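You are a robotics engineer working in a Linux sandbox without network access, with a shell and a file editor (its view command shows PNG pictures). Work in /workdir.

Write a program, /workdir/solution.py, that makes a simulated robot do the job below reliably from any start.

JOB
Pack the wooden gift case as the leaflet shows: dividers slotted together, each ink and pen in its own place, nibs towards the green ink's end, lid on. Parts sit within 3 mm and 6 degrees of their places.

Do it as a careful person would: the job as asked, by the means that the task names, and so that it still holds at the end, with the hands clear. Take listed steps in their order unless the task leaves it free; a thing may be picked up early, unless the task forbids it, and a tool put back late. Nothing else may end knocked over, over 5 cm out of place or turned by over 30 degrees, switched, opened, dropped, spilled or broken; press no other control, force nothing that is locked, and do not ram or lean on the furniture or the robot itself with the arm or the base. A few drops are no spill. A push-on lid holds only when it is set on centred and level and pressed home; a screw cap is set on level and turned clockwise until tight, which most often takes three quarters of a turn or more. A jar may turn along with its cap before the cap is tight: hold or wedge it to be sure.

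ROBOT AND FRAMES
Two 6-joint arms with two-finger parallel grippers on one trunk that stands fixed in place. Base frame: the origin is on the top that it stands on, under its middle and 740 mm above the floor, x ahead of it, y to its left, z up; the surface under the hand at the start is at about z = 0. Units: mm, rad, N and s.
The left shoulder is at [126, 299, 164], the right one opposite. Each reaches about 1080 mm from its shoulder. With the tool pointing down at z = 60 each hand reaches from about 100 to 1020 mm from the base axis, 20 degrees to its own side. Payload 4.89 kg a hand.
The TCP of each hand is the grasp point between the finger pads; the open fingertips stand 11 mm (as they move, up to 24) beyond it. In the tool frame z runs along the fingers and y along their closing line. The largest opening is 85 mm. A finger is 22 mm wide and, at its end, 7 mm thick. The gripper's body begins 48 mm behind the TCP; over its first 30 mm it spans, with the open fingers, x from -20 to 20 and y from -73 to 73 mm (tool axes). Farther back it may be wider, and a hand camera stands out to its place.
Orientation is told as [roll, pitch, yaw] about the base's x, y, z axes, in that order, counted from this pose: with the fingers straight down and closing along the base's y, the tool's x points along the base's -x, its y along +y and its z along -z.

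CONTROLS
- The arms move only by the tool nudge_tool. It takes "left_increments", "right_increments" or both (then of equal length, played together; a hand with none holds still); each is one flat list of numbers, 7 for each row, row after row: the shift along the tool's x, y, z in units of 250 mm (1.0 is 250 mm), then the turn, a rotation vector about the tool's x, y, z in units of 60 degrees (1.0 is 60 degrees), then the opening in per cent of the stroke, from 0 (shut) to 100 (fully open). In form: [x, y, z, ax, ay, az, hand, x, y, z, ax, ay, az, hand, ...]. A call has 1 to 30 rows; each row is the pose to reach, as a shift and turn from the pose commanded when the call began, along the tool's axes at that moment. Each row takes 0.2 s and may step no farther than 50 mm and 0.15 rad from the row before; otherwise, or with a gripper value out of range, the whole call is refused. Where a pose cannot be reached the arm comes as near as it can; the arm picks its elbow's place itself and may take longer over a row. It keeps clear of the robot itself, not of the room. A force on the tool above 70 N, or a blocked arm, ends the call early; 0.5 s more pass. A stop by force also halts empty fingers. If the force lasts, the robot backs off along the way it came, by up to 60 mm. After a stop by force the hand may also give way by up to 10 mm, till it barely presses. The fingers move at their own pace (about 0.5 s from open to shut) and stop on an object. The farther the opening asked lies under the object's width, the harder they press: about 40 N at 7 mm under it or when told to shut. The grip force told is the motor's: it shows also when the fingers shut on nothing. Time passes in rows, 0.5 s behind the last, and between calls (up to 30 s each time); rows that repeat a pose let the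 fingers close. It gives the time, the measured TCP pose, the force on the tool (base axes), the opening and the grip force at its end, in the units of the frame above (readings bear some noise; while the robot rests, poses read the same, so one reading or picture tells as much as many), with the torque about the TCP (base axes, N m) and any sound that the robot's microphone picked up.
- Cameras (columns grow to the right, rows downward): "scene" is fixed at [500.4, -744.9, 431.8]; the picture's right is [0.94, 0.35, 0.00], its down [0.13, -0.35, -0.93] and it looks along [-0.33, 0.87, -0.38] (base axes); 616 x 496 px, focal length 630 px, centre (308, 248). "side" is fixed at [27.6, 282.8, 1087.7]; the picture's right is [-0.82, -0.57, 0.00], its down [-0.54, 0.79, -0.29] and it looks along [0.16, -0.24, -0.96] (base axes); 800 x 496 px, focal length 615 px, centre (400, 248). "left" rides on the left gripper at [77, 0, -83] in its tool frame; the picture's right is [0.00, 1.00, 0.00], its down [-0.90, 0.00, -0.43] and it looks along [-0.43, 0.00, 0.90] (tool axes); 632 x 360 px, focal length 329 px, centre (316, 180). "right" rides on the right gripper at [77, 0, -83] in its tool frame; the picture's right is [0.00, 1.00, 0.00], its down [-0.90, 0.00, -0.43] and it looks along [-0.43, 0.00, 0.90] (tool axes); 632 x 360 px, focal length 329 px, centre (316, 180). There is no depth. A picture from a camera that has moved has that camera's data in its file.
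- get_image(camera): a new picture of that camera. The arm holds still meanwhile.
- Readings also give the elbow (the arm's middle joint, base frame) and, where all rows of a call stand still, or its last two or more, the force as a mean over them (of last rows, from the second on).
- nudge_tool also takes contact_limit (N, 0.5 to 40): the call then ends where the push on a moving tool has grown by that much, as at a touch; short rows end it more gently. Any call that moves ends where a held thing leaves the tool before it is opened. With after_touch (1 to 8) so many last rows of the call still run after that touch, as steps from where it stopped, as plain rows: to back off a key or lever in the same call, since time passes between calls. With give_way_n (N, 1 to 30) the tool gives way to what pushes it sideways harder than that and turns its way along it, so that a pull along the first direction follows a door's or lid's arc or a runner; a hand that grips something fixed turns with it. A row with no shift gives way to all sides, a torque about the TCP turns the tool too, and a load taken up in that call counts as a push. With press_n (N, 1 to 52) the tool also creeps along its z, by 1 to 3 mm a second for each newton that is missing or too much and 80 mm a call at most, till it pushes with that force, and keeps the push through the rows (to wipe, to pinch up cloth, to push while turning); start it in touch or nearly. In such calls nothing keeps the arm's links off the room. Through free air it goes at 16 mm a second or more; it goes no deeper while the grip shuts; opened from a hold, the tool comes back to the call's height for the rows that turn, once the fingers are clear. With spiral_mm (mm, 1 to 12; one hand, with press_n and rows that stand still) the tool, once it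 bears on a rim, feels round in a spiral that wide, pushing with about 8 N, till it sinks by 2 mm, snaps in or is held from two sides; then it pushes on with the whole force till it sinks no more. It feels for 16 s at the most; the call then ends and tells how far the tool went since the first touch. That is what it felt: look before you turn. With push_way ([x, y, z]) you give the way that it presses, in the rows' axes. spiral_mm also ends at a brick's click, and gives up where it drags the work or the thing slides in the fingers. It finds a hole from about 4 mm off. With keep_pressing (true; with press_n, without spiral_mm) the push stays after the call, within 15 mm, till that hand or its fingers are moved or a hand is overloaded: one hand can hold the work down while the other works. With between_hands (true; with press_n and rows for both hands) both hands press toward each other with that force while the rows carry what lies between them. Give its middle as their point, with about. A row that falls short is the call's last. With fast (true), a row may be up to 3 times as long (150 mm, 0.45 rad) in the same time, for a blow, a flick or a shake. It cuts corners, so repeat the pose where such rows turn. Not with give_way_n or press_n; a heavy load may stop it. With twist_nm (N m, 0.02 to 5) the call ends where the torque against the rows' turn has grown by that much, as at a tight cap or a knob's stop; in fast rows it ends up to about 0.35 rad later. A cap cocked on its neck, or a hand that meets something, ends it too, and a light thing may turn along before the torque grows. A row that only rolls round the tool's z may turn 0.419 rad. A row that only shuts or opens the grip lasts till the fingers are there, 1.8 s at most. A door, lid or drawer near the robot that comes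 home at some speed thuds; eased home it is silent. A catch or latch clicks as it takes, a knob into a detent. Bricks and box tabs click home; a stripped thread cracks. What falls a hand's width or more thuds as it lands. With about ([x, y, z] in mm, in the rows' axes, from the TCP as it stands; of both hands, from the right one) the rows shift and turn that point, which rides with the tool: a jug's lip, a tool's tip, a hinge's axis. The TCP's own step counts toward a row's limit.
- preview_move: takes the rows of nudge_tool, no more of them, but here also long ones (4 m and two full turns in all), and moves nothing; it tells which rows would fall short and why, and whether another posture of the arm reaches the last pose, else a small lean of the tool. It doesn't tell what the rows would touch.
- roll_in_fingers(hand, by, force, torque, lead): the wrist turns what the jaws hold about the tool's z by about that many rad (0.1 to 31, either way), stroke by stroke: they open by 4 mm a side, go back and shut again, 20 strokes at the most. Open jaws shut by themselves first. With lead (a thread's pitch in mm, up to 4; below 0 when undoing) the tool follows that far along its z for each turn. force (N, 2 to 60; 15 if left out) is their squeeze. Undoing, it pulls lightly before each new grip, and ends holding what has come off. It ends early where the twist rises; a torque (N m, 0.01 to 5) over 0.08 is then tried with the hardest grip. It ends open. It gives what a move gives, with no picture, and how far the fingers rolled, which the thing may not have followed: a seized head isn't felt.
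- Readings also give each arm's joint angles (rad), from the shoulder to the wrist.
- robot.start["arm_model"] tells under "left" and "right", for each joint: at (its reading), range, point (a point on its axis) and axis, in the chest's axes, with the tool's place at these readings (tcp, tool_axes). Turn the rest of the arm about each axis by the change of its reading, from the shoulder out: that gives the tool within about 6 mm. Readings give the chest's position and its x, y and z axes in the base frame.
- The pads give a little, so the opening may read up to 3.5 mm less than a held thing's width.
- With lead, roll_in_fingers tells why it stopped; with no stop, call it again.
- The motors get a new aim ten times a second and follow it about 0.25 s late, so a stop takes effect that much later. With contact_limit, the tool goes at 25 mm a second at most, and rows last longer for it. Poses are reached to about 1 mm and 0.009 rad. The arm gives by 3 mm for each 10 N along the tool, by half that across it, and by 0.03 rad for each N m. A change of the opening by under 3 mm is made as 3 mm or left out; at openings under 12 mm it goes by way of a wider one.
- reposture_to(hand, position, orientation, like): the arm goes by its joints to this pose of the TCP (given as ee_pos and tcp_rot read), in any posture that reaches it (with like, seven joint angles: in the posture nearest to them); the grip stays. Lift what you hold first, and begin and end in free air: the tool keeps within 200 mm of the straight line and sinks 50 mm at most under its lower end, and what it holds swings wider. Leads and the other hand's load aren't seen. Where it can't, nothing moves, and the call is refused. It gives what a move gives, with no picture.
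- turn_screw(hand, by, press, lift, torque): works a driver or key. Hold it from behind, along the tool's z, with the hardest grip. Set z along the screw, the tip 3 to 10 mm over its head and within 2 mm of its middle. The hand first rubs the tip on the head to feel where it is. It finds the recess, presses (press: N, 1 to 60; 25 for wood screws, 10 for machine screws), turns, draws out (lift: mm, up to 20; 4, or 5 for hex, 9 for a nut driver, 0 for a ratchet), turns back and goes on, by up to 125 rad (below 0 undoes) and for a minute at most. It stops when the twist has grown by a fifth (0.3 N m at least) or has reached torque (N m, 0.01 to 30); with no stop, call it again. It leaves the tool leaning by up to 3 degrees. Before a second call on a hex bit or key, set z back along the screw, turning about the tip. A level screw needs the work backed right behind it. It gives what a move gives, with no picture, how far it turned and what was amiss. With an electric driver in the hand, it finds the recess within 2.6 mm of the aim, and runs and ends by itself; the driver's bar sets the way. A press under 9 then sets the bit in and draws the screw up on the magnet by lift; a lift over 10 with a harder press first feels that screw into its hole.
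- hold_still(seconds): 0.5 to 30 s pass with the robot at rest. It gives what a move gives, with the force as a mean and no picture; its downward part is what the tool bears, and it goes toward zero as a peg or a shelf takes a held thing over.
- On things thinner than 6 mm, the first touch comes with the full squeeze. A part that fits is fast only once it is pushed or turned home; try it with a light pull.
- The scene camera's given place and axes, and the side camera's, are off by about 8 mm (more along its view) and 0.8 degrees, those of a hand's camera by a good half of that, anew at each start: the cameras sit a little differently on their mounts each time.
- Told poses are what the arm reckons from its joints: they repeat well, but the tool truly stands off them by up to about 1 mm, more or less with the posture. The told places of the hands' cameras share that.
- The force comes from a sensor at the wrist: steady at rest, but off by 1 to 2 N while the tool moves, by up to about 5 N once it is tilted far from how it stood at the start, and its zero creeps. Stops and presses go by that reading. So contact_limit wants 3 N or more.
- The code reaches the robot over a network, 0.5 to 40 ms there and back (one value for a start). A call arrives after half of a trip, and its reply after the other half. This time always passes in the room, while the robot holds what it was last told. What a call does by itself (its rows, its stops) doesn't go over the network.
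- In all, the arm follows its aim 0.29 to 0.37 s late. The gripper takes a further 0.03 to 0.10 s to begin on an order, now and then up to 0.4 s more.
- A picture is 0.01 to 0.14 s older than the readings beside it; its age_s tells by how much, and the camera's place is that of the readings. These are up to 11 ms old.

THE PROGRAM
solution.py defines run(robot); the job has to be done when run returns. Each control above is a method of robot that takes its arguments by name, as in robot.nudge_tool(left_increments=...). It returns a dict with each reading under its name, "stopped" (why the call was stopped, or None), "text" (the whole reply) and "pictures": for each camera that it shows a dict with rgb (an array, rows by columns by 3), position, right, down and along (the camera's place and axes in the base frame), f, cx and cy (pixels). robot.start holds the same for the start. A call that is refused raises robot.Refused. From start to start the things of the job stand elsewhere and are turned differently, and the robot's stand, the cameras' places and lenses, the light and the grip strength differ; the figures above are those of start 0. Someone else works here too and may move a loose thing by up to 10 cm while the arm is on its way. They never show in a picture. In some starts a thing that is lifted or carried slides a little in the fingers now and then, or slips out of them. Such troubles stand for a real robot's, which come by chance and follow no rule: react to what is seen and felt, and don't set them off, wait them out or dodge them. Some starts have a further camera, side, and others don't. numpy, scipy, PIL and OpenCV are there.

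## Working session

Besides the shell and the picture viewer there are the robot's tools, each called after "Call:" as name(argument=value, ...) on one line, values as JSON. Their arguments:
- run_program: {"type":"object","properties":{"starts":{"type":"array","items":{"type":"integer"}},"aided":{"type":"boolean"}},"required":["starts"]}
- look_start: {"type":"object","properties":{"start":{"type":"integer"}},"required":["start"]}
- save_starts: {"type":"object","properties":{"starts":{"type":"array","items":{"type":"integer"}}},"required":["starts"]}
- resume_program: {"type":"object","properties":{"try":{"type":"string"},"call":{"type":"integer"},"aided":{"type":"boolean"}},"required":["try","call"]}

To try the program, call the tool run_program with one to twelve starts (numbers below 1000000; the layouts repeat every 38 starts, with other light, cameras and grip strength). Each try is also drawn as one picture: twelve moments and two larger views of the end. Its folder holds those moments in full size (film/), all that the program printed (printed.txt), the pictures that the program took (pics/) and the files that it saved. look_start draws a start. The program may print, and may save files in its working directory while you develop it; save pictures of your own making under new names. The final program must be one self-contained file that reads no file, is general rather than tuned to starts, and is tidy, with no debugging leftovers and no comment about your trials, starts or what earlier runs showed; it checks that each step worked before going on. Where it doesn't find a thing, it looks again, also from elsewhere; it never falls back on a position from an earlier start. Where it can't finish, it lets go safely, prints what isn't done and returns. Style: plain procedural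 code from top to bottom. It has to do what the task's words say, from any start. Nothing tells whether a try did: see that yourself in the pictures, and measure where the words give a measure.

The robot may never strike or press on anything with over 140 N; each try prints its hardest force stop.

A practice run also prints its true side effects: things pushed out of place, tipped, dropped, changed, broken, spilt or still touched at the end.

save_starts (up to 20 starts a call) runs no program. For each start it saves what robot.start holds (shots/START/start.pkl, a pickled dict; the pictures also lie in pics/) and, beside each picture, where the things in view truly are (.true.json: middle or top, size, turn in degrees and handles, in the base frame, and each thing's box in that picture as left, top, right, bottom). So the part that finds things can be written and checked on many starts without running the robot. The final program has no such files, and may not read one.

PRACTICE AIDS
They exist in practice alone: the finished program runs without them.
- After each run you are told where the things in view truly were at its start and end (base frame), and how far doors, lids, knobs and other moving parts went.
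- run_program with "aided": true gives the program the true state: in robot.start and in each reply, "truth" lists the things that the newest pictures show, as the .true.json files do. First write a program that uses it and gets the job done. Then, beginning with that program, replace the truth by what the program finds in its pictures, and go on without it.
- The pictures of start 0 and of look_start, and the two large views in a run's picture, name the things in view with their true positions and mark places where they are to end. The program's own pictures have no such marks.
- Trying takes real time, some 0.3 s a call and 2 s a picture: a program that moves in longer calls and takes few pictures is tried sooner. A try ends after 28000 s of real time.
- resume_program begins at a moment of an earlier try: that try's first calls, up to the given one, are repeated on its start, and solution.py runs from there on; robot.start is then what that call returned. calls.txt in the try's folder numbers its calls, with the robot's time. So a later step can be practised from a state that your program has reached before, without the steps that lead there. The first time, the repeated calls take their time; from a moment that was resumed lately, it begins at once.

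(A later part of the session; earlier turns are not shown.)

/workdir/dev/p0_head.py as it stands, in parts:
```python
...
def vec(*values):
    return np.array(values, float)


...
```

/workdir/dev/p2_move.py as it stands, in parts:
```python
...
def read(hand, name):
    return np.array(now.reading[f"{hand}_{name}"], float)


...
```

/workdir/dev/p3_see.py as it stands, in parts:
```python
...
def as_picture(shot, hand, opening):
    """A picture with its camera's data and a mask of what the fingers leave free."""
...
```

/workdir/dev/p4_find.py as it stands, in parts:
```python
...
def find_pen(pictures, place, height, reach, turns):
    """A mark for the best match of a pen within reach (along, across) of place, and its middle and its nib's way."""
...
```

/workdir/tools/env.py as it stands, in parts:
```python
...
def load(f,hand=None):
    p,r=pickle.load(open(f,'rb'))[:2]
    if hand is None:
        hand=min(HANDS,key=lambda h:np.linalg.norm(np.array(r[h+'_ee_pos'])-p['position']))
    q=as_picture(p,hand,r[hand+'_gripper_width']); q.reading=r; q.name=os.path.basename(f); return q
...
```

View /workdir/view/v2.png

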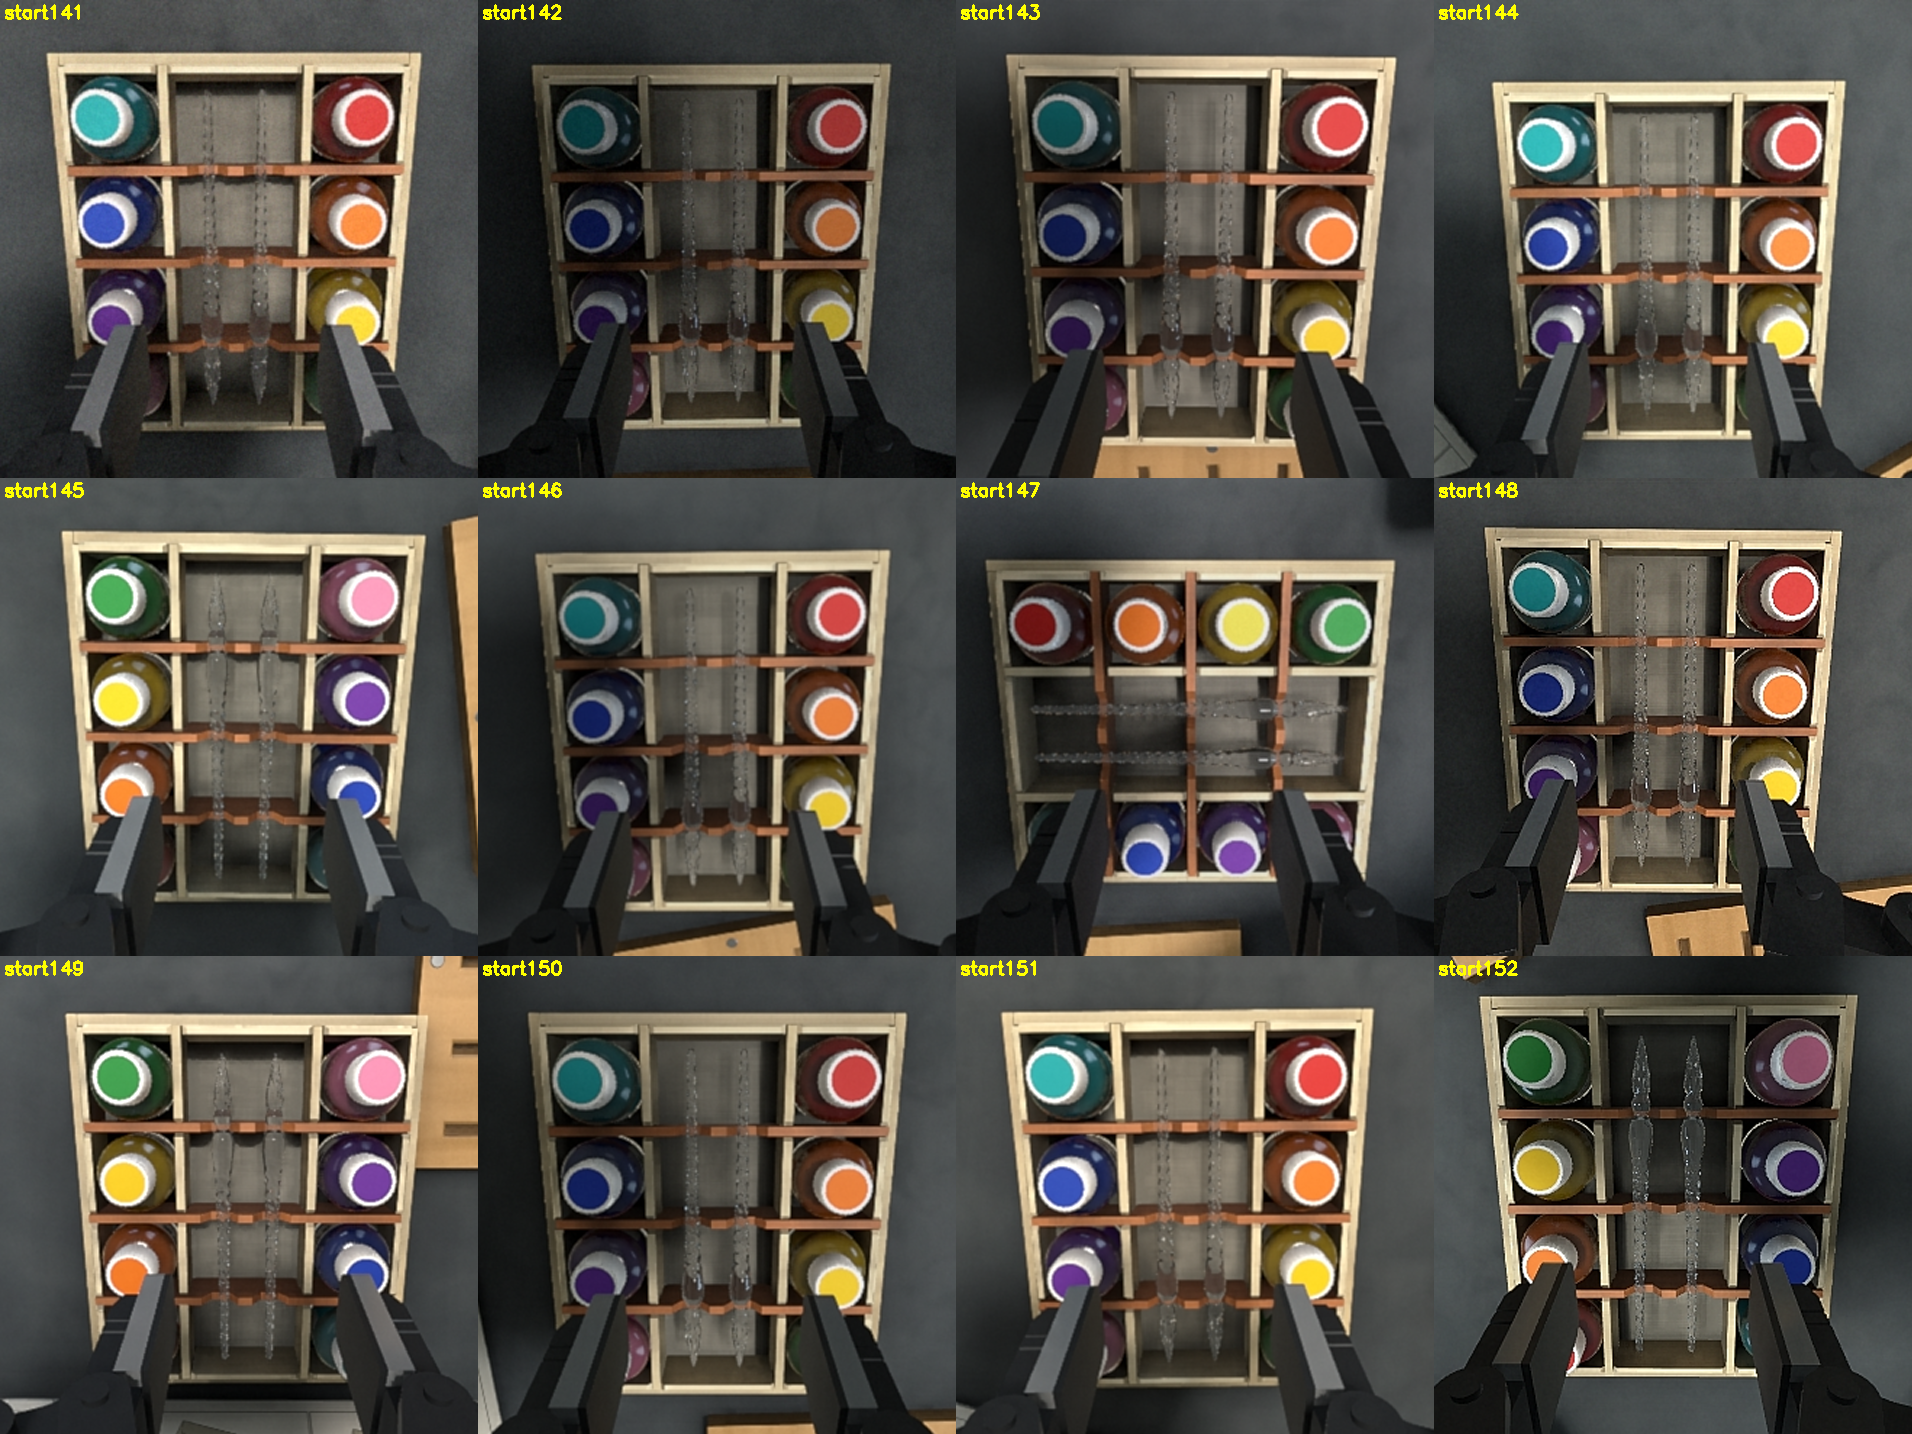

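View /workdir/view/v5.png

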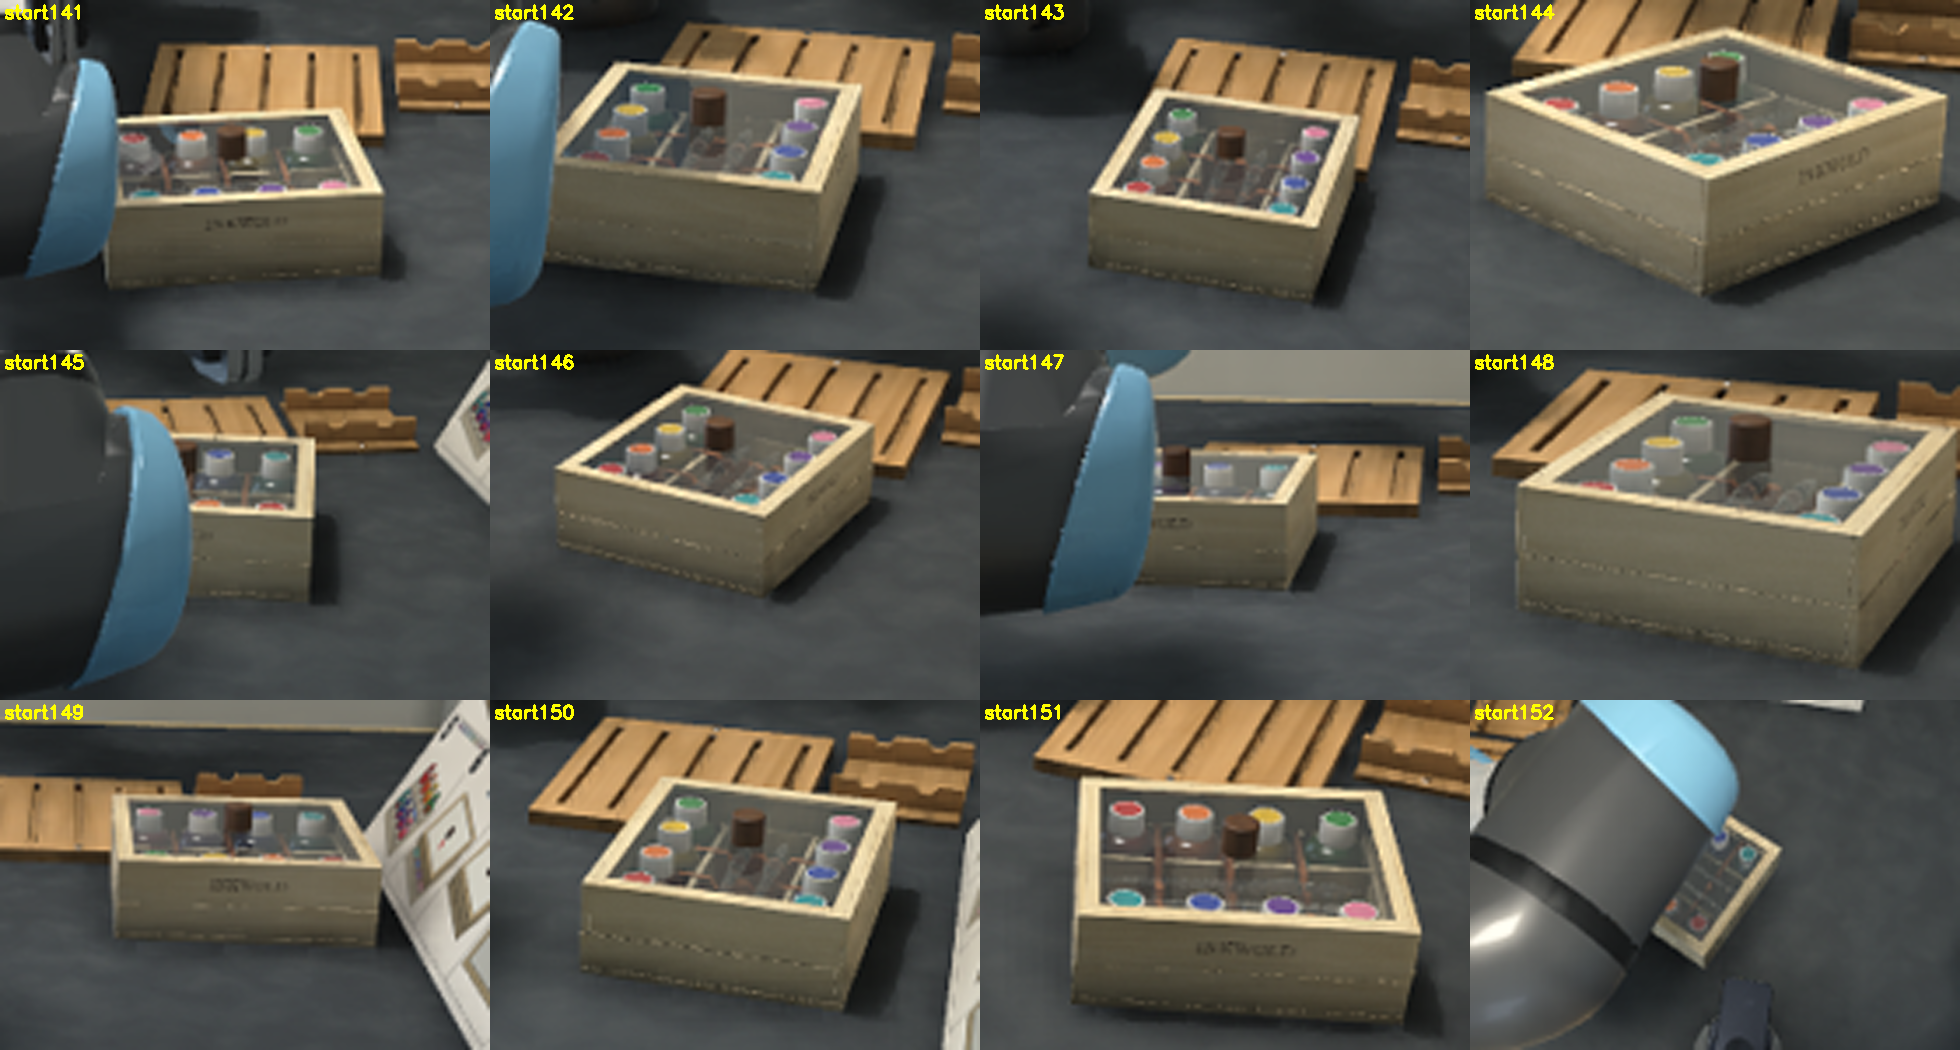

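```bash
cd /workdir && python3 tools/meas.py <<'E'
141|310 -83 -170|315 -114 10;304 -51 10|266 -90 -80;353 -75 -80;309 -82 -80|235 -42 0;278 -34 0;323 -26 0;365 -19 0;254 -148 0;-;340 -134 0;383 -126 0|307 -71 10;311 -95 11|310 -84 -170
142|257 -4 89|289 -5 -91;225 -3 -91|256 -48 179;258 40 -1;257 -4 -1|202 -69 0;202 -26 0;204 18 0;205 62 0;310 -72 0;311 -29 0;312 15 0;313 61 0|244 -5 88;270 -6 97
143|330 89 -92|362 88 88;298 90 88|329 45 178;332 133 -2;330 89 178|274 26 0;276 69 0;276 113 0;280 156 0;381 22 0;384 65 0;385 109 0;386 153 0|318 89 89;343 87 83
144|381 107 54|407 89 -126;355 127 -126|355 72 144;407 143 -36;381 107 144|298 86 0;324 122 0;350 158 0;376 193 0;385 22 0;412 58 0;437 93 0;462 128 0|371 114 52;391 99 55
145|306 20 -12|312 52 -12;299 -11 -12|349 11 -102;263 29 -102;306 20 -102|360 -47 0;317 -38 0;274 -29 0;230 -20 0;381 59 0;339 67 0;295 77 0;252 86 0|305 8 168;310 32 173
146|309 69 -101|340 63 79;277 75 79|300 26 169;317 113 -11;308 69 169|243 15 0;252 58 0;261 102 0;269 143 0;349 -6 0;358 37 0;366 80 0;374 123 0|296 71 81;320 67 92
147|197 113 -3|199 145 177;195 81 177|241 111 -93;153 116 -93;197 113 -93|259 56 0;216 58 0;172 61 0;129 63 0;267 164 0;222 166 0;178 168 0;134 170 0|197 100 175;199 125 178
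148|397 70 -98|428 66 82;365 75 82|390 27 172;403 114 -8;397 70 172|333 13 0;341 56 0;346 100 0;353 143 0;441 -3 0;446 40 0;453 84 0;460 127 0|384 71 80;408 68 80
149|447 106 180|447 137 180;447 74 -180|491 105 90;403 106 -90;447 105 90|513 52 0;469 52 0;425 52 0;381 52 0;514 161 0;469 160 0;425 160 0;381 160 0|448 94 179;448 119 -179
150|416 -39 -91|448 -39 -91;384 -38 -92|414 -83 -1;418 5 -2;416 -39 -1|360 -104 0;361 -59 0;363 -15 0;364 28 0;469 -105 0;470 -62 0;471 -18 0;472 26 0|404 -39 89;428 -40 90
151|411 32 -162|421 2 -162;401 62 -162|369 18 108;453 45 -72;411 32 108|332 63 0;373 75 0;415 89 0;457 104 0;364 -41 0;407 -26 0;449 -12 0;490 1 0|407 43 18;414 20 19
152|218 105 64|246 91 64;189 119 64|198 65 -26;237 145 154;217 104 -26|141 69 0;159 109 0;-;198 189 0;239 23 0;257 62 0;277 101 0;296 141 0|205 110 47;228 99 63|217 104 -116
E
ls runs/058_start145/pics | grep png | awk -F_ '$1>230 && $1<400' | tr '\n' ' '; cat runs/058_start145/printed.txt
```

```text
141 dividers 1.4mm 0deg  inks 1.9  pens 0.9 1.2 [[-0.9, 12.3], [-1.1, -12.0]] told yaw off [0, 1] lid 1.0mm 0deg
142 dividers 0.4mm 0deg  inks 2.1  pens 1.3 1.9 [[-1.2, 13.0], [-1.8, -13.0]] told yaw off [1, 8]
143 dividers 0.5mm 0deg  inks 1.9  pens 0.7 1.6 [[-0.4, 12.0], [-1.5, -13.1]] told yaw off [1, 5]
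144 dividers 1.2mm 0deg  inks 1.6  pens 0.4 0.7 [[-0.2, 12.2], [-0.6, -12.8]] told yaw off [2, 1]
145 dividers 1.0mm 0deg  inks 1.3  pens 1.6 1.4 [[-1.5, 11.9], [-1.4, -12.6]] told yaw off [0, 5]
146 dividers 1.0mm 0deg  inks 1.4  pens 0.8 1.3 [[-0.5, 13.1], [0.1, -11.2]] told yaw off [2, 13]
147 dividers 0.7mm 0deg  inks 1.4  pens 0.8 1.4 [[-0.7, 13.0], [-1.4, -12.1]] told yaw off [2, 1]
148 dividers 1.0mm 0deg  inks 1.6  pens 1.0 1.4 [[-0.8, 13.0], [-0.4, -11.2]] told yaw off [2, 2]
149 dividers 1.0mm 0deg  inks 1.4  pens 1.1 1.1 [[-1.0, 12.0], [-1.0, -13.0]] told yaw off [1, 1]
150 dividers 1.2mm 1deg  inks 1.2  pens 0.5 0.9 [[-0.2, 12.0], [-0.8, -12.0]] told yaw off [0, 1]
151 dividers 0.6mm 0deg  inks 1.6  pens 0.9 0.9 [[-0.4, 11.7], [-0.9, -12.3]] told yaw off [0, 1]
152 dividers 1.4mm 0deg  inks 1.7  pens 1.8 1.3 [[-1.2, 13.9], [-1.0, -11.6]] told yaw off [17, 1] lid 1.4mm 0deg
240_left.png 250_left.png 258_left.png 270_left.png 274_left.png 277_left.png 281_left.png 285_left.png 288_left.png 292_left.png 302_left.png 316_left.png 320_left.png 323_left.png 327_left.png 337_left.png 351_left.png 355_left.png 369_left.png 373_left.png 378_left.png 380_left.png 387_left.png 394_left.png blue pen: a pen is not seen in its notches
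The case is packed and closed.
```

```bash
cd /workdir && python3 - <<'E'
import cv2,numpy as np,glob,os
F=sorted(glob.glob('/workdir/runs/058_start145/pics/*.png'),key=lambda f:int(os.path.basename(f).split('_')[0]))
F=[f for f in F if 270<=int(os.path.basename(f).split('_')[0])<=380]
print([os.path.basename(f) for f in F])
ims=[]
for f in F[:16]:
    im=cv2.imread(f)[:,76:556].copy(); cv2.putText(im,os.path.basename(f),(4,18),0,.6,(0,255,255),2); ims.append(im)
while len(ims)%4: ims.append(ims[0]*0)
cv2.imwrite('/workdir/view/a.png',np.vstack([np.hstack(ims[i:i+4]) for i in range(0,len(ims),4)]))
E
```

```text
['270_left.png', '274_left.png', '277_left.png', '281_left.png', '285_left.png', '288_left.png', '292_left.png', '302_left.png', '316_left.png', '320_left.png', '323_left.png', '327_left.png', '337_left.png', '351_left.png', '355_left.png', '369_left.png', '373_left.png', '378_left.png', '380_left.png']
```

View /workdir/view/a.png

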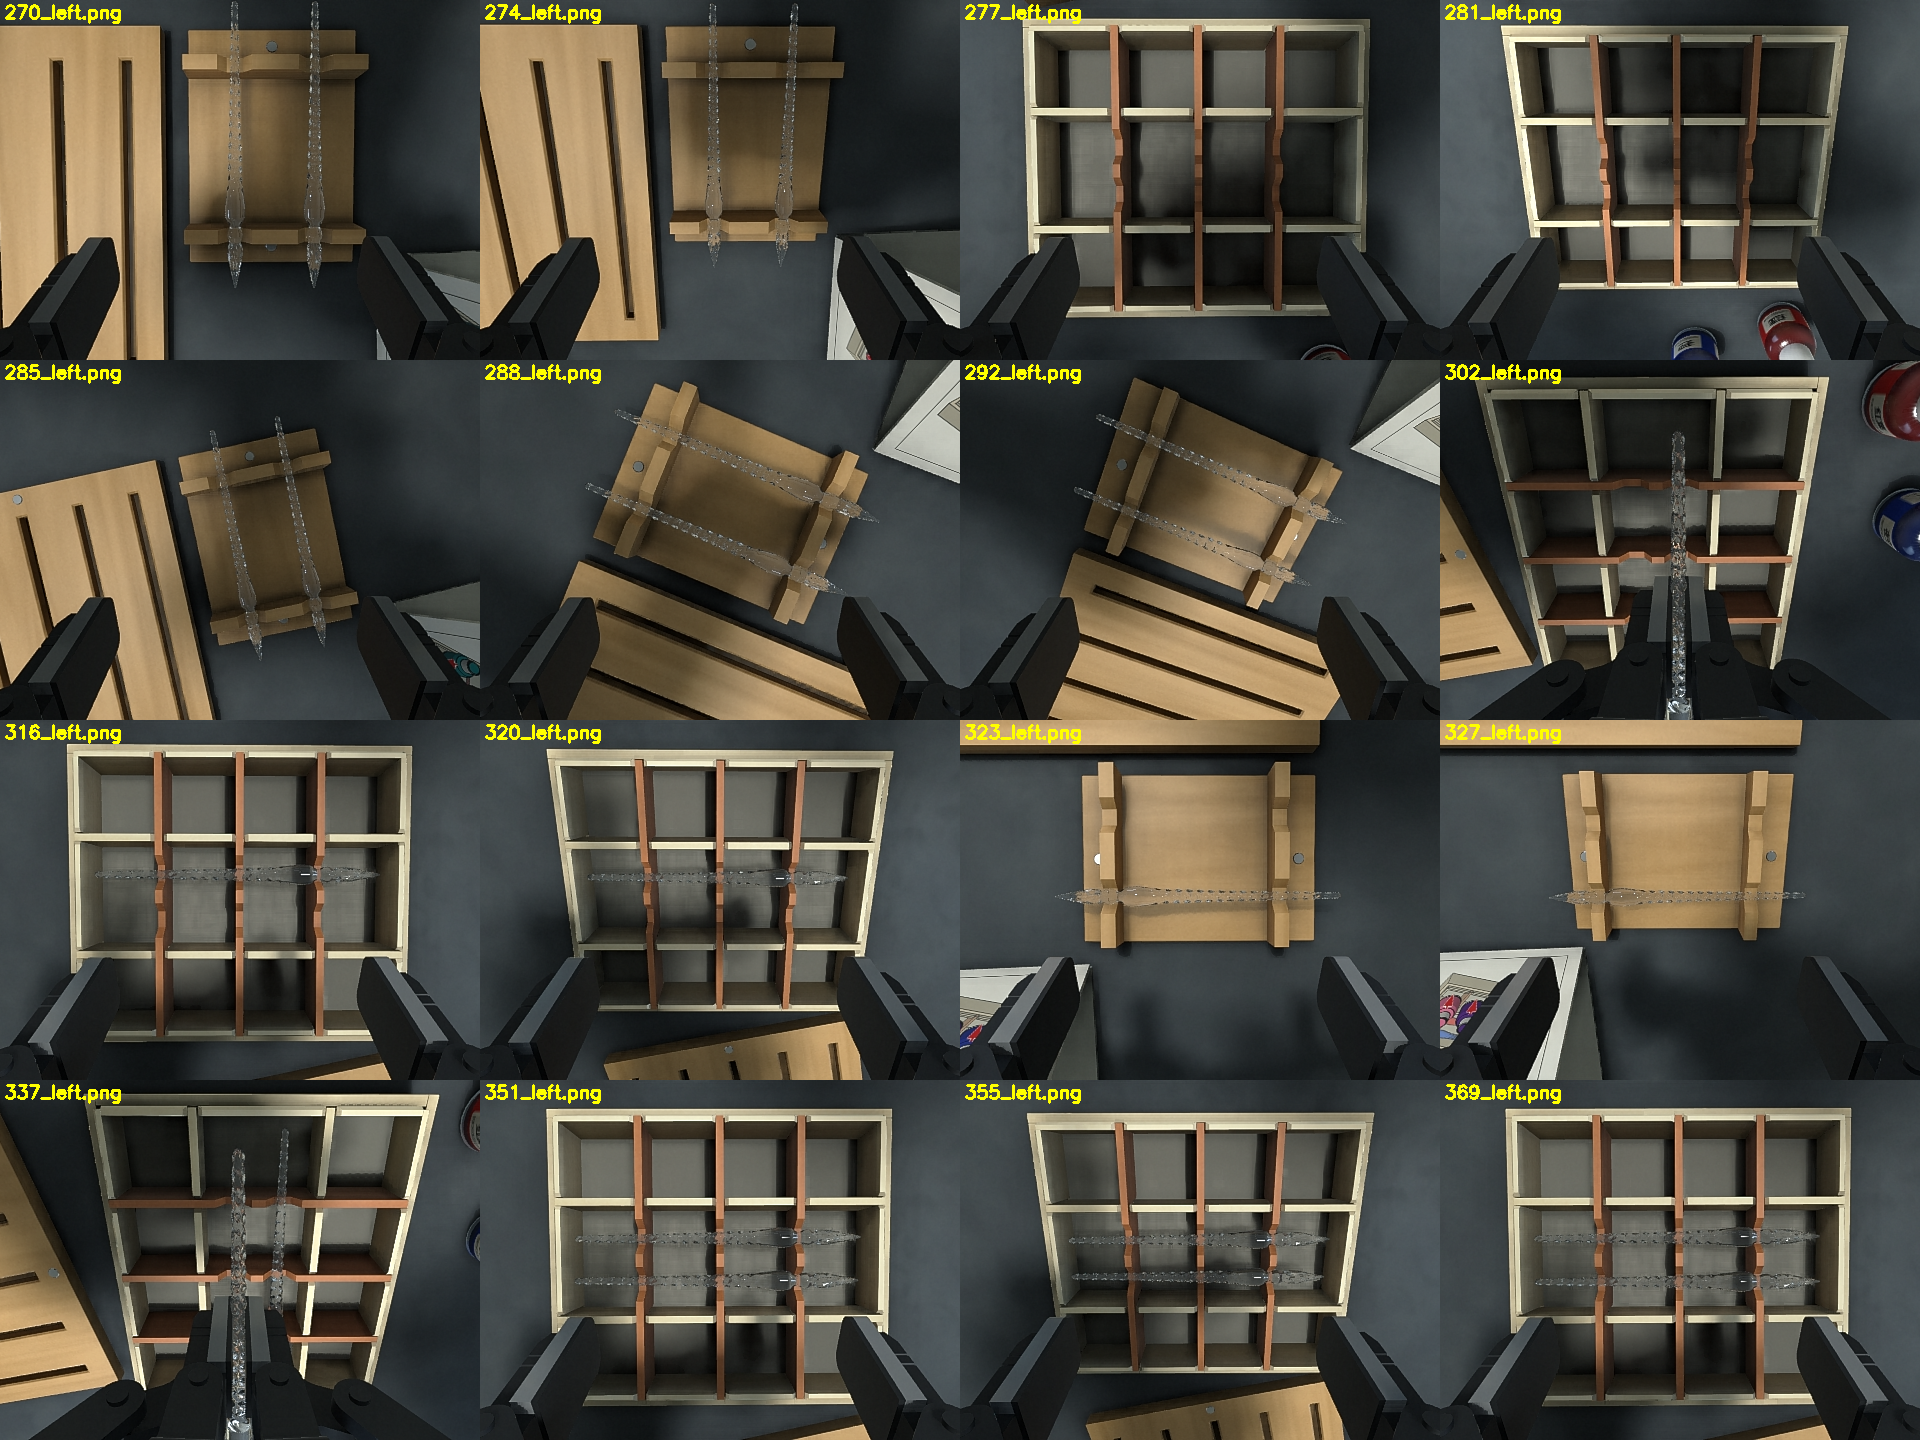

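```bash
cd /workdir && sed -n '/^def find_pen/,/^DIVIDER_HEIGHT/p' dev/p4_find.py; sed -n '/^def look_at/,/^def look_for/p' dev/p6_survey.py; sed -n '/^def as_picture/,/^def project/p' dev/p3_see.py; cat runs/058_start145/pics/270_left.json; sed -n '/^def measure_rest/,/^$/p' dev/p6_survey.py
```

```text
def find_pen(pictures, place, height, reach, turns):
    """A mark for the best match of a pen within reach (along, across) of place, and its middle and its nib's way."""
    pattern, best = pen_pattern(), (0.0, place)
    half = (np.array(pattern.shape[::-1]) // 2) * PEN_PITCH + reach
    view = np.mean([glassiness(picture, place, height, half + [3, 22]) for picture in pictures], axis=0)
    middle, size = np.array(view.shape[::-1]) // 2, 2 * np.round(half / PEN_PITCH).astype(int) + 1
    for turn in turns:
        spin = about_z(turn)[:2, :2]
        warp = np.column_stack([spin, middle - spin @ (size // 2)])
        spun = cv2.warpAffine(view, warp, size.tolist(), flags=cv2.WARP_INVERSE_MAP | cv2.INTER_LINEAR)
        marks = cv2.matchTemplate(spun, pattern, cv2.TM_CCORR)
        row, column = np.unravel_index(np.argmax(marks), marks.shape)
        if marks[row, column] > best[0]:
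            shift = (vec(column, row) - np.array(marks.shape[::-1]) // 2) * PEN_PITCH
            best = marks[row, column], np.append(to_base(place, np.append(spin @ shift, 0))[:2], place[2] + turn)
    return best


CAP_TOP, DISC_RADIUS, BOTTLE_RADIUS = 52.0, 8.75, 18.5


def fit_cap(picture, middle, reach=3):
    """Fits the coloured disc on a bottle's white cap, at a known height. Gives its middle and colour, or None."""
    white = cv2.GaussianBlur(picture.rgb.min(axis=2), (0, 0), 0.5)
    for reach in (reach, 1.5):
        edges = np.stack([middle + DISC_RADIUS * CIRCLE, np.cross(UP, CIRCLE), CIRCLE], axis=1)
        hits = find_edges(picture, edges, reach, white)
        if hits.found.sum() < 16:
            return None

        def misfit(tried):
            return misses(picture, hits, vec(tried[0], tried[1], middle[2]) + tried[2] * CIRCLE)

        likely = vec(middle[0], middle[1], DISC_RADIUS)
        fit = solve(misfit, likely, likely, vec(0.01, 0.01, 0.3), 0.6, rounds=3)
        middle = vec(fit[0], fit[1], middle[2])
    if (np.abs(misfit(fit)) < 0.8).sum() < 15 or abs(fit[2] - DISC_RADIUS) > 1.3:
        return None
    disc, ring = (colour_at(picture, middle + radius * CIRCLE) for radius in (4.5, fit[2] + 1.0))
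    return Record(middle=middle, colour=disc / ring.max())


def find_caps(picture, height=CAP_TOP):
    """Every upright bottle's cap that the picture shows."""
    place, pitch = below(picture), max(0.6, (camera_pose(picture)[0][2] - height) / 400)
    half = vec(340, 520) * pitch
    view = level_view(picture, picture.rgb * picture.free[..., None], place, height, half, pitch)
    white = view.min(axis=2)
    tint = 1 - (white + 10) / (view.max(axis=2) + 10)

    def around(image, radius, every):
        return np.array([np.roll(image, np.round(radius / pitch * way[:2]).astype(int), (1, 0))
                         for way in CIRCLE[::every]])

    ring = np.median(around(cv2.dilate(white, np.ones((3, 3))), DISC_RADIUS + 1, 2), axis=0)
    ring_tint = np.sort(around(cv2.erode(tint, np.ones((3, 3))), DISC_RADIUS + 1, 2), axis=0)[-2]
    marks = np.minimum((ring - around(white, 5.5, 3).max(axis=0)) / (ring + 30),
                       around(tint, 5.5, 3).min(axis=0) - ring_tint)
    marks = cv2.GaussianBlur(marks, (0, 0), 1.0)
    caps = []
    for row, column in np.argwhere((marks > 0.08) & (marks == cv2.dilate(marks, np.ones((21, 21))))):
        shift = (vec(column, row) - np.array(marks.shape[::-1]) // 2) * pitch
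        cap = fit_cap(picture, vec(*(place[:2] + shift), height))
        if cap is not None:
            caps.append(cap)
    return caps


INK_HUES = {"red": 1, "orange": 24, "yellow": 49, "green": 130, "teal": 182, "blue": 228, "purple": 270, "pink": 334}


def saturation_of(ink):
    return 0.4 if ink == "pink" else 0.72


def ink_of(cap):
    hue, saturation, _ = cv2.cvtColor(cap.colour.astype(np.float32)[None, None], cv2.COLOR_RGB2HSV)[0, 0]
    misfits = {ink: abs(wrap(hue - INK_HUES[ink], 360)) + 60 * abs(saturation - saturation_of(ink)) for ink in INK_HUES}
    return min(misfits, key=misfits.get)


DIVIDER_HEIGHT = 29.0
def as_picture(shot, hand, opening):
    """A picture with its camera's data and a mask of what the fingers leave free."""
    rgb = shot["rgb"].astype(np.float32)
    picture = Record(rgb=rgb, grey=cv2.GaussianBlur(rgb.mean(axis=2), (0, 0), 0.6), hand=hand, f=shot["f"],
                     centre=vec(shot["cx"], shot["cy"]) - 0.5, position=np.array(shot["position"], float),
                     axes=Rotation.from_matrix(np.array([shot["right"], shot["down"], shot["along"]]).T).as_matrix(),
                     free=np.ones(rgb.shape[:2], np.uint8))
    if hand is not None:
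        tip, fault = 24 - 13 * (opening / 85) ** 2, now.mount_fault.get(hand, np.zeros(6))
        for side in (-1, 1):
            for low, high in (((-12, opening / 2 - 2, tip - 40), (12, opening / 2 + 10, tip)),
                              ((-15, opening / 2 - 2, tip - 58), (15, opening / 2 + 24, tip - 38))):
                seen = ((corners(low, high) * [1, side, 1] - CAMERA_AT) @ CAMERA_AXES - fault[:3]) @ turned(fault[3:])
                outline = picture.centre + picture.f * seen[:, :2] / seen[:, 2:]
                cv2.fillConvexPoly(picture.free, cv2.convexHull(outline.astype(np.int32)), 0)
        picture.free = cv2.erode(picture.free, np.ones((7, 7), np.uint8))
    return picture


def take_picture(hand):
    return as_picture(now.robot.get_image(camera=hand)["pictures"][hand], hand, float(read(hand, "gripper_width")))


def camera_pose(picture, fault=None):
    """Where the camera truly is: the told pose, mended by the fault of its mount."""
    fault = now.mount_fault.get(picture.hand, np.zeros(6)) if fault is None else fault
    return picture.position + picture.axes @ fault[:3], picture.axes @ turned(fault[3:6])


def project(picture, points, fault=None):
{"position": [471.1, 281.3, 207.9], "right": [1.0, -0.0015, -0.0031], "down": [-0.0014, -0.9988, 0.0494], "along": [-0.0032, -0.0494, -0.9988], "f": 329.3, "cx": 316.0, "cy": 180.0, "age_s": 0.044}def measure_rest(hand):
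    """Measures the pen rest with the rack masked out, since a corner of the rack looks much like it."""
    now.rest, _ = look_for(hand, REST, now.rest, lambda picture: without_box(picture, RACK, now.rack, 4), slant=0.05)
```

```bash
cd /workdir && sed -n '/^PEN_PITCH/,/^def find_pen/p' dev/p4_find.py; grep -n "def look_at" -A32 dev/p*.py | cut -d- -f3- ; cat > /tmp/pm.py <<'E'
import sys; sys.path.insert(0,'/workdir/tools')
exec(open('/workdir/tools/env.py').read())
def pic(f):
    s=json.load(open(f[:-3]+'json')); s['rgb']=cv2.imread(f)[:,:,::-1]
    return as_picture(s,'left' if 'left' in f else 'right',85.0)
P={141:(468,240),142:(418,290),143:(468,340),144:(468,440),145:(468,290),146:(468,340),147:(418,390),148:(468,340),149:(468,340),150:(468,240),151:(468,340),152:(418,390)}
turns=np.radians(np.arange(-12,12.1,0.5))
for s,(x,y) in P.items():
    F=sorted((f for f in glob.glob(f'/workdir/runs/058_start{s}/pics/*_left.png')),key=lambda f:int(os.path.basename(f).split('_')[0]))
    out=[]
    for a,b in zip(F,F[1:]):
        sa,sb=(json.load(open(f[:-3]+'json')) for f in (a,b))
        def aim(sh): p=np.array(sh['position']); d=np.array(sh['along']); t=(23-p[2])/d[2]; return p+t*d,t
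        (pa,ta),(pb,tb)=aim(sa),aim(sb)
        for k,xx in enumerate((x,x+44)):
            if np.hypot(pa[0]-xx,pa[1]-y)<14 and np.hypot(pb[0]-xx,pb[1]-y)<14 and ta<200 and tb<230:
                pics=[pic(a),pic(b)]
                m=[find_pen(pics,vec(xx,y,-np.pi/2+w),23,vec(45,16),turns)[0] for w in (0,np.pi)]
                out.append((os.path.basename(a)[:3],k,round(float(np.degrees(np.arctan2(sa['right'][1],sa['right'][0])))),np.round(m,3).tolist()))
    print(s,out)
E
python3 /tmp/pm.py
```

```text
PEN_PITCH = 0.4


def pen_pattern():
    """Weights that reward glints and rims along a glass pen's outline and calm just outside it."""
    across, along = np.mgrid[-25:26, -213:214] * PEN_PITCH
    radius = np.interp(along, *PEN_SHAPE.T)
    outside = np.hypot(np.maximum(np.abs(across) - radius, 0), np.maximum(np.abs(along) - 79, 0))
    rim = (outside < 0.3) * (0.25 + (np.abs(across) > radius - 1.3))
    calm = ((outside > 0.9) & (outside < 3.5)) * 1.0
    rim[along < -74] *= 3
    calm[(along < -79.5) & (np.abs(across) < 2.5)] = 3
    return (rim / rim.sum() - calm / calm.sum()).astype(np.float32)


def glassiness(picture, place, height, half):
    """A level view of how much each spot differs from its neighbours across the pen's way."""
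    view = level_view(picture, np.log(picture.rgb + 15), place, height, half, PEN_PITCH)
    seen = level_view(picture, cv2.erode(picture.free, np.ones((5, 5)), borderValue=0), place, height, half, PEN_PITCH)
    view = cv2.GaussianBlur(view, (0, 0), sigmaX=1.2, sigmaY=0.5)
    rims = np.sqrt(np.abs(np.gradient(view, axis=0)).max(axis=2).clip(0.008, 0.1))
    hue = view[..., 2] - view[..., 0]
    body = np.sqrt(np.abs(hue - median_filter(hue, (61, 1), mode="reflect")).clip(0.02, 0.2))
    marks = rims + 0.4 * body
    return np.where(seen, marks - np.median(marks), 0).astype(np.float32)


def find_pen(pictures, place, height, reach, turns):
dev/p5_plan.py:59:def look_at(hand, target, distance, slant=0.15, yaws=None, aside=0.0):
    """Takes a picture of target from the nearest side that the arm can go to; None if there is none."""
    idle = idle_balls(hand)
    if yaws is None:
        yaws = tool_angles(now.aim[hand][1])[0] + ROUND_ABOUT
    for more_slant in (0, 0.25, -0.3):
        for yaw in yaws:
            pose = view_pose(target, distance, yaw, slant + more_slant, aside)
            if pose[0][2] > 95 and clearance(hand, *pose, idle) > 8:
                rise(hand)
                if try_travel(hand, *pose):
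                    return take_picture(hand)
    return None


def best_viewer(target, distance, hands=HANDS):
    """Makes room for the hand that has the freest view of target, and tells which it is."""
    poses = [view_pose(target, distance, yaw, 0.15) for yaw in ROUND_ABOUT]
    options = []
    for hand in hands:
        for heading, idle in parks(other_hand(hand)).items():
            views = min(sum(clearance(hand, *pose, idle) > 8 for pose in poses), 9)
            handy = 3 * (hand == now.busy) + (heading == now.parked[other_hand(hand)]) - 0.1 * heading
            options.append((views + handy - 9 * (clearance(hand, *poses[0]) < -150), hand, heading))
    _, hand, heading = max(options)
    take_turn(hand, heading)
    return hand


def grip(along, middle, lowest, lean, yaw=0.0):
    """An item's frame as the hand sees it, when pinched at (along, 0, middle) with the fingertips down to lowest."""
    axes = tool_axes(yaw, lean)
    beyond = (middle - lowest - 11 * abs(np.sin(lean))) / np.cos(lean)
141 [('294', 0, 90, [0.1120000034570694, 0.07599999755620956]), ('330', 1, -90, [0.12999999523162842, 0.09000000357627869])]
142 [('279', 0, -67, [0.15399999916553497, 0.1080000028014183]), ('315', 1, 90, [0.14399999380111694, 0.09000000357627869])]
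143 [('293', 0, 90, [0.14499999582767487, 0.0860000029206276]), ('330', 1, -67, [0.1509999930858612, 0.09300000220537186])]
144 [('272', 0, -90, [0.17299999296665192, 0.11699999868869781]), ('308', 1, -90, [0.1770000010728836, 0.13099999725818634])]
145 [('288', 0, -67, [0.16899999976158142, 0.10499999672174454]), ('323', 1, 90, [0.15199999511241913, 0.09099999815225601])]
146 [('270', 0, 90, [0.11599999666213989, 0.07800000160932541]), ('306', 1, 90, [0.11100000143051147, 0.07199999690055847])]
147 [('269', 0, -90, [0.15600000321865082, 0.0989999994635582]), ('306', 1, -90, [0.15399999916553497, 0.10499999672174454])]
148 [('284', 0, 90, [0.15199999511241913, 0.0949999988079071]), ('322', 1, -67, [0.17100000381469727, 0.10999999940395355])]
149 [('272', 0, -90, [0.17299999296665192, 0.10700000077486038]), ('309', 1, -90, [0.16899999976158142, 0.10300000011920929])]
150 [('265', 0, 90, [0.13099999725818634, 0.08399999886751175]), ('301', 1, 90, [0.125, 0.08100000023841858])]
151 [('271', 0, 90, [0.15000000596046448, 0.09200000017881393]), ('306', 1, 90, [0.1459999978542328, 0.09000000357627869])]
152 [('282', 0, 90, [0.1599999964237213, 0.10000000149011612]), ('338', 1, 90, [0.15399999916553497, 0.0989999994635582])]
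```

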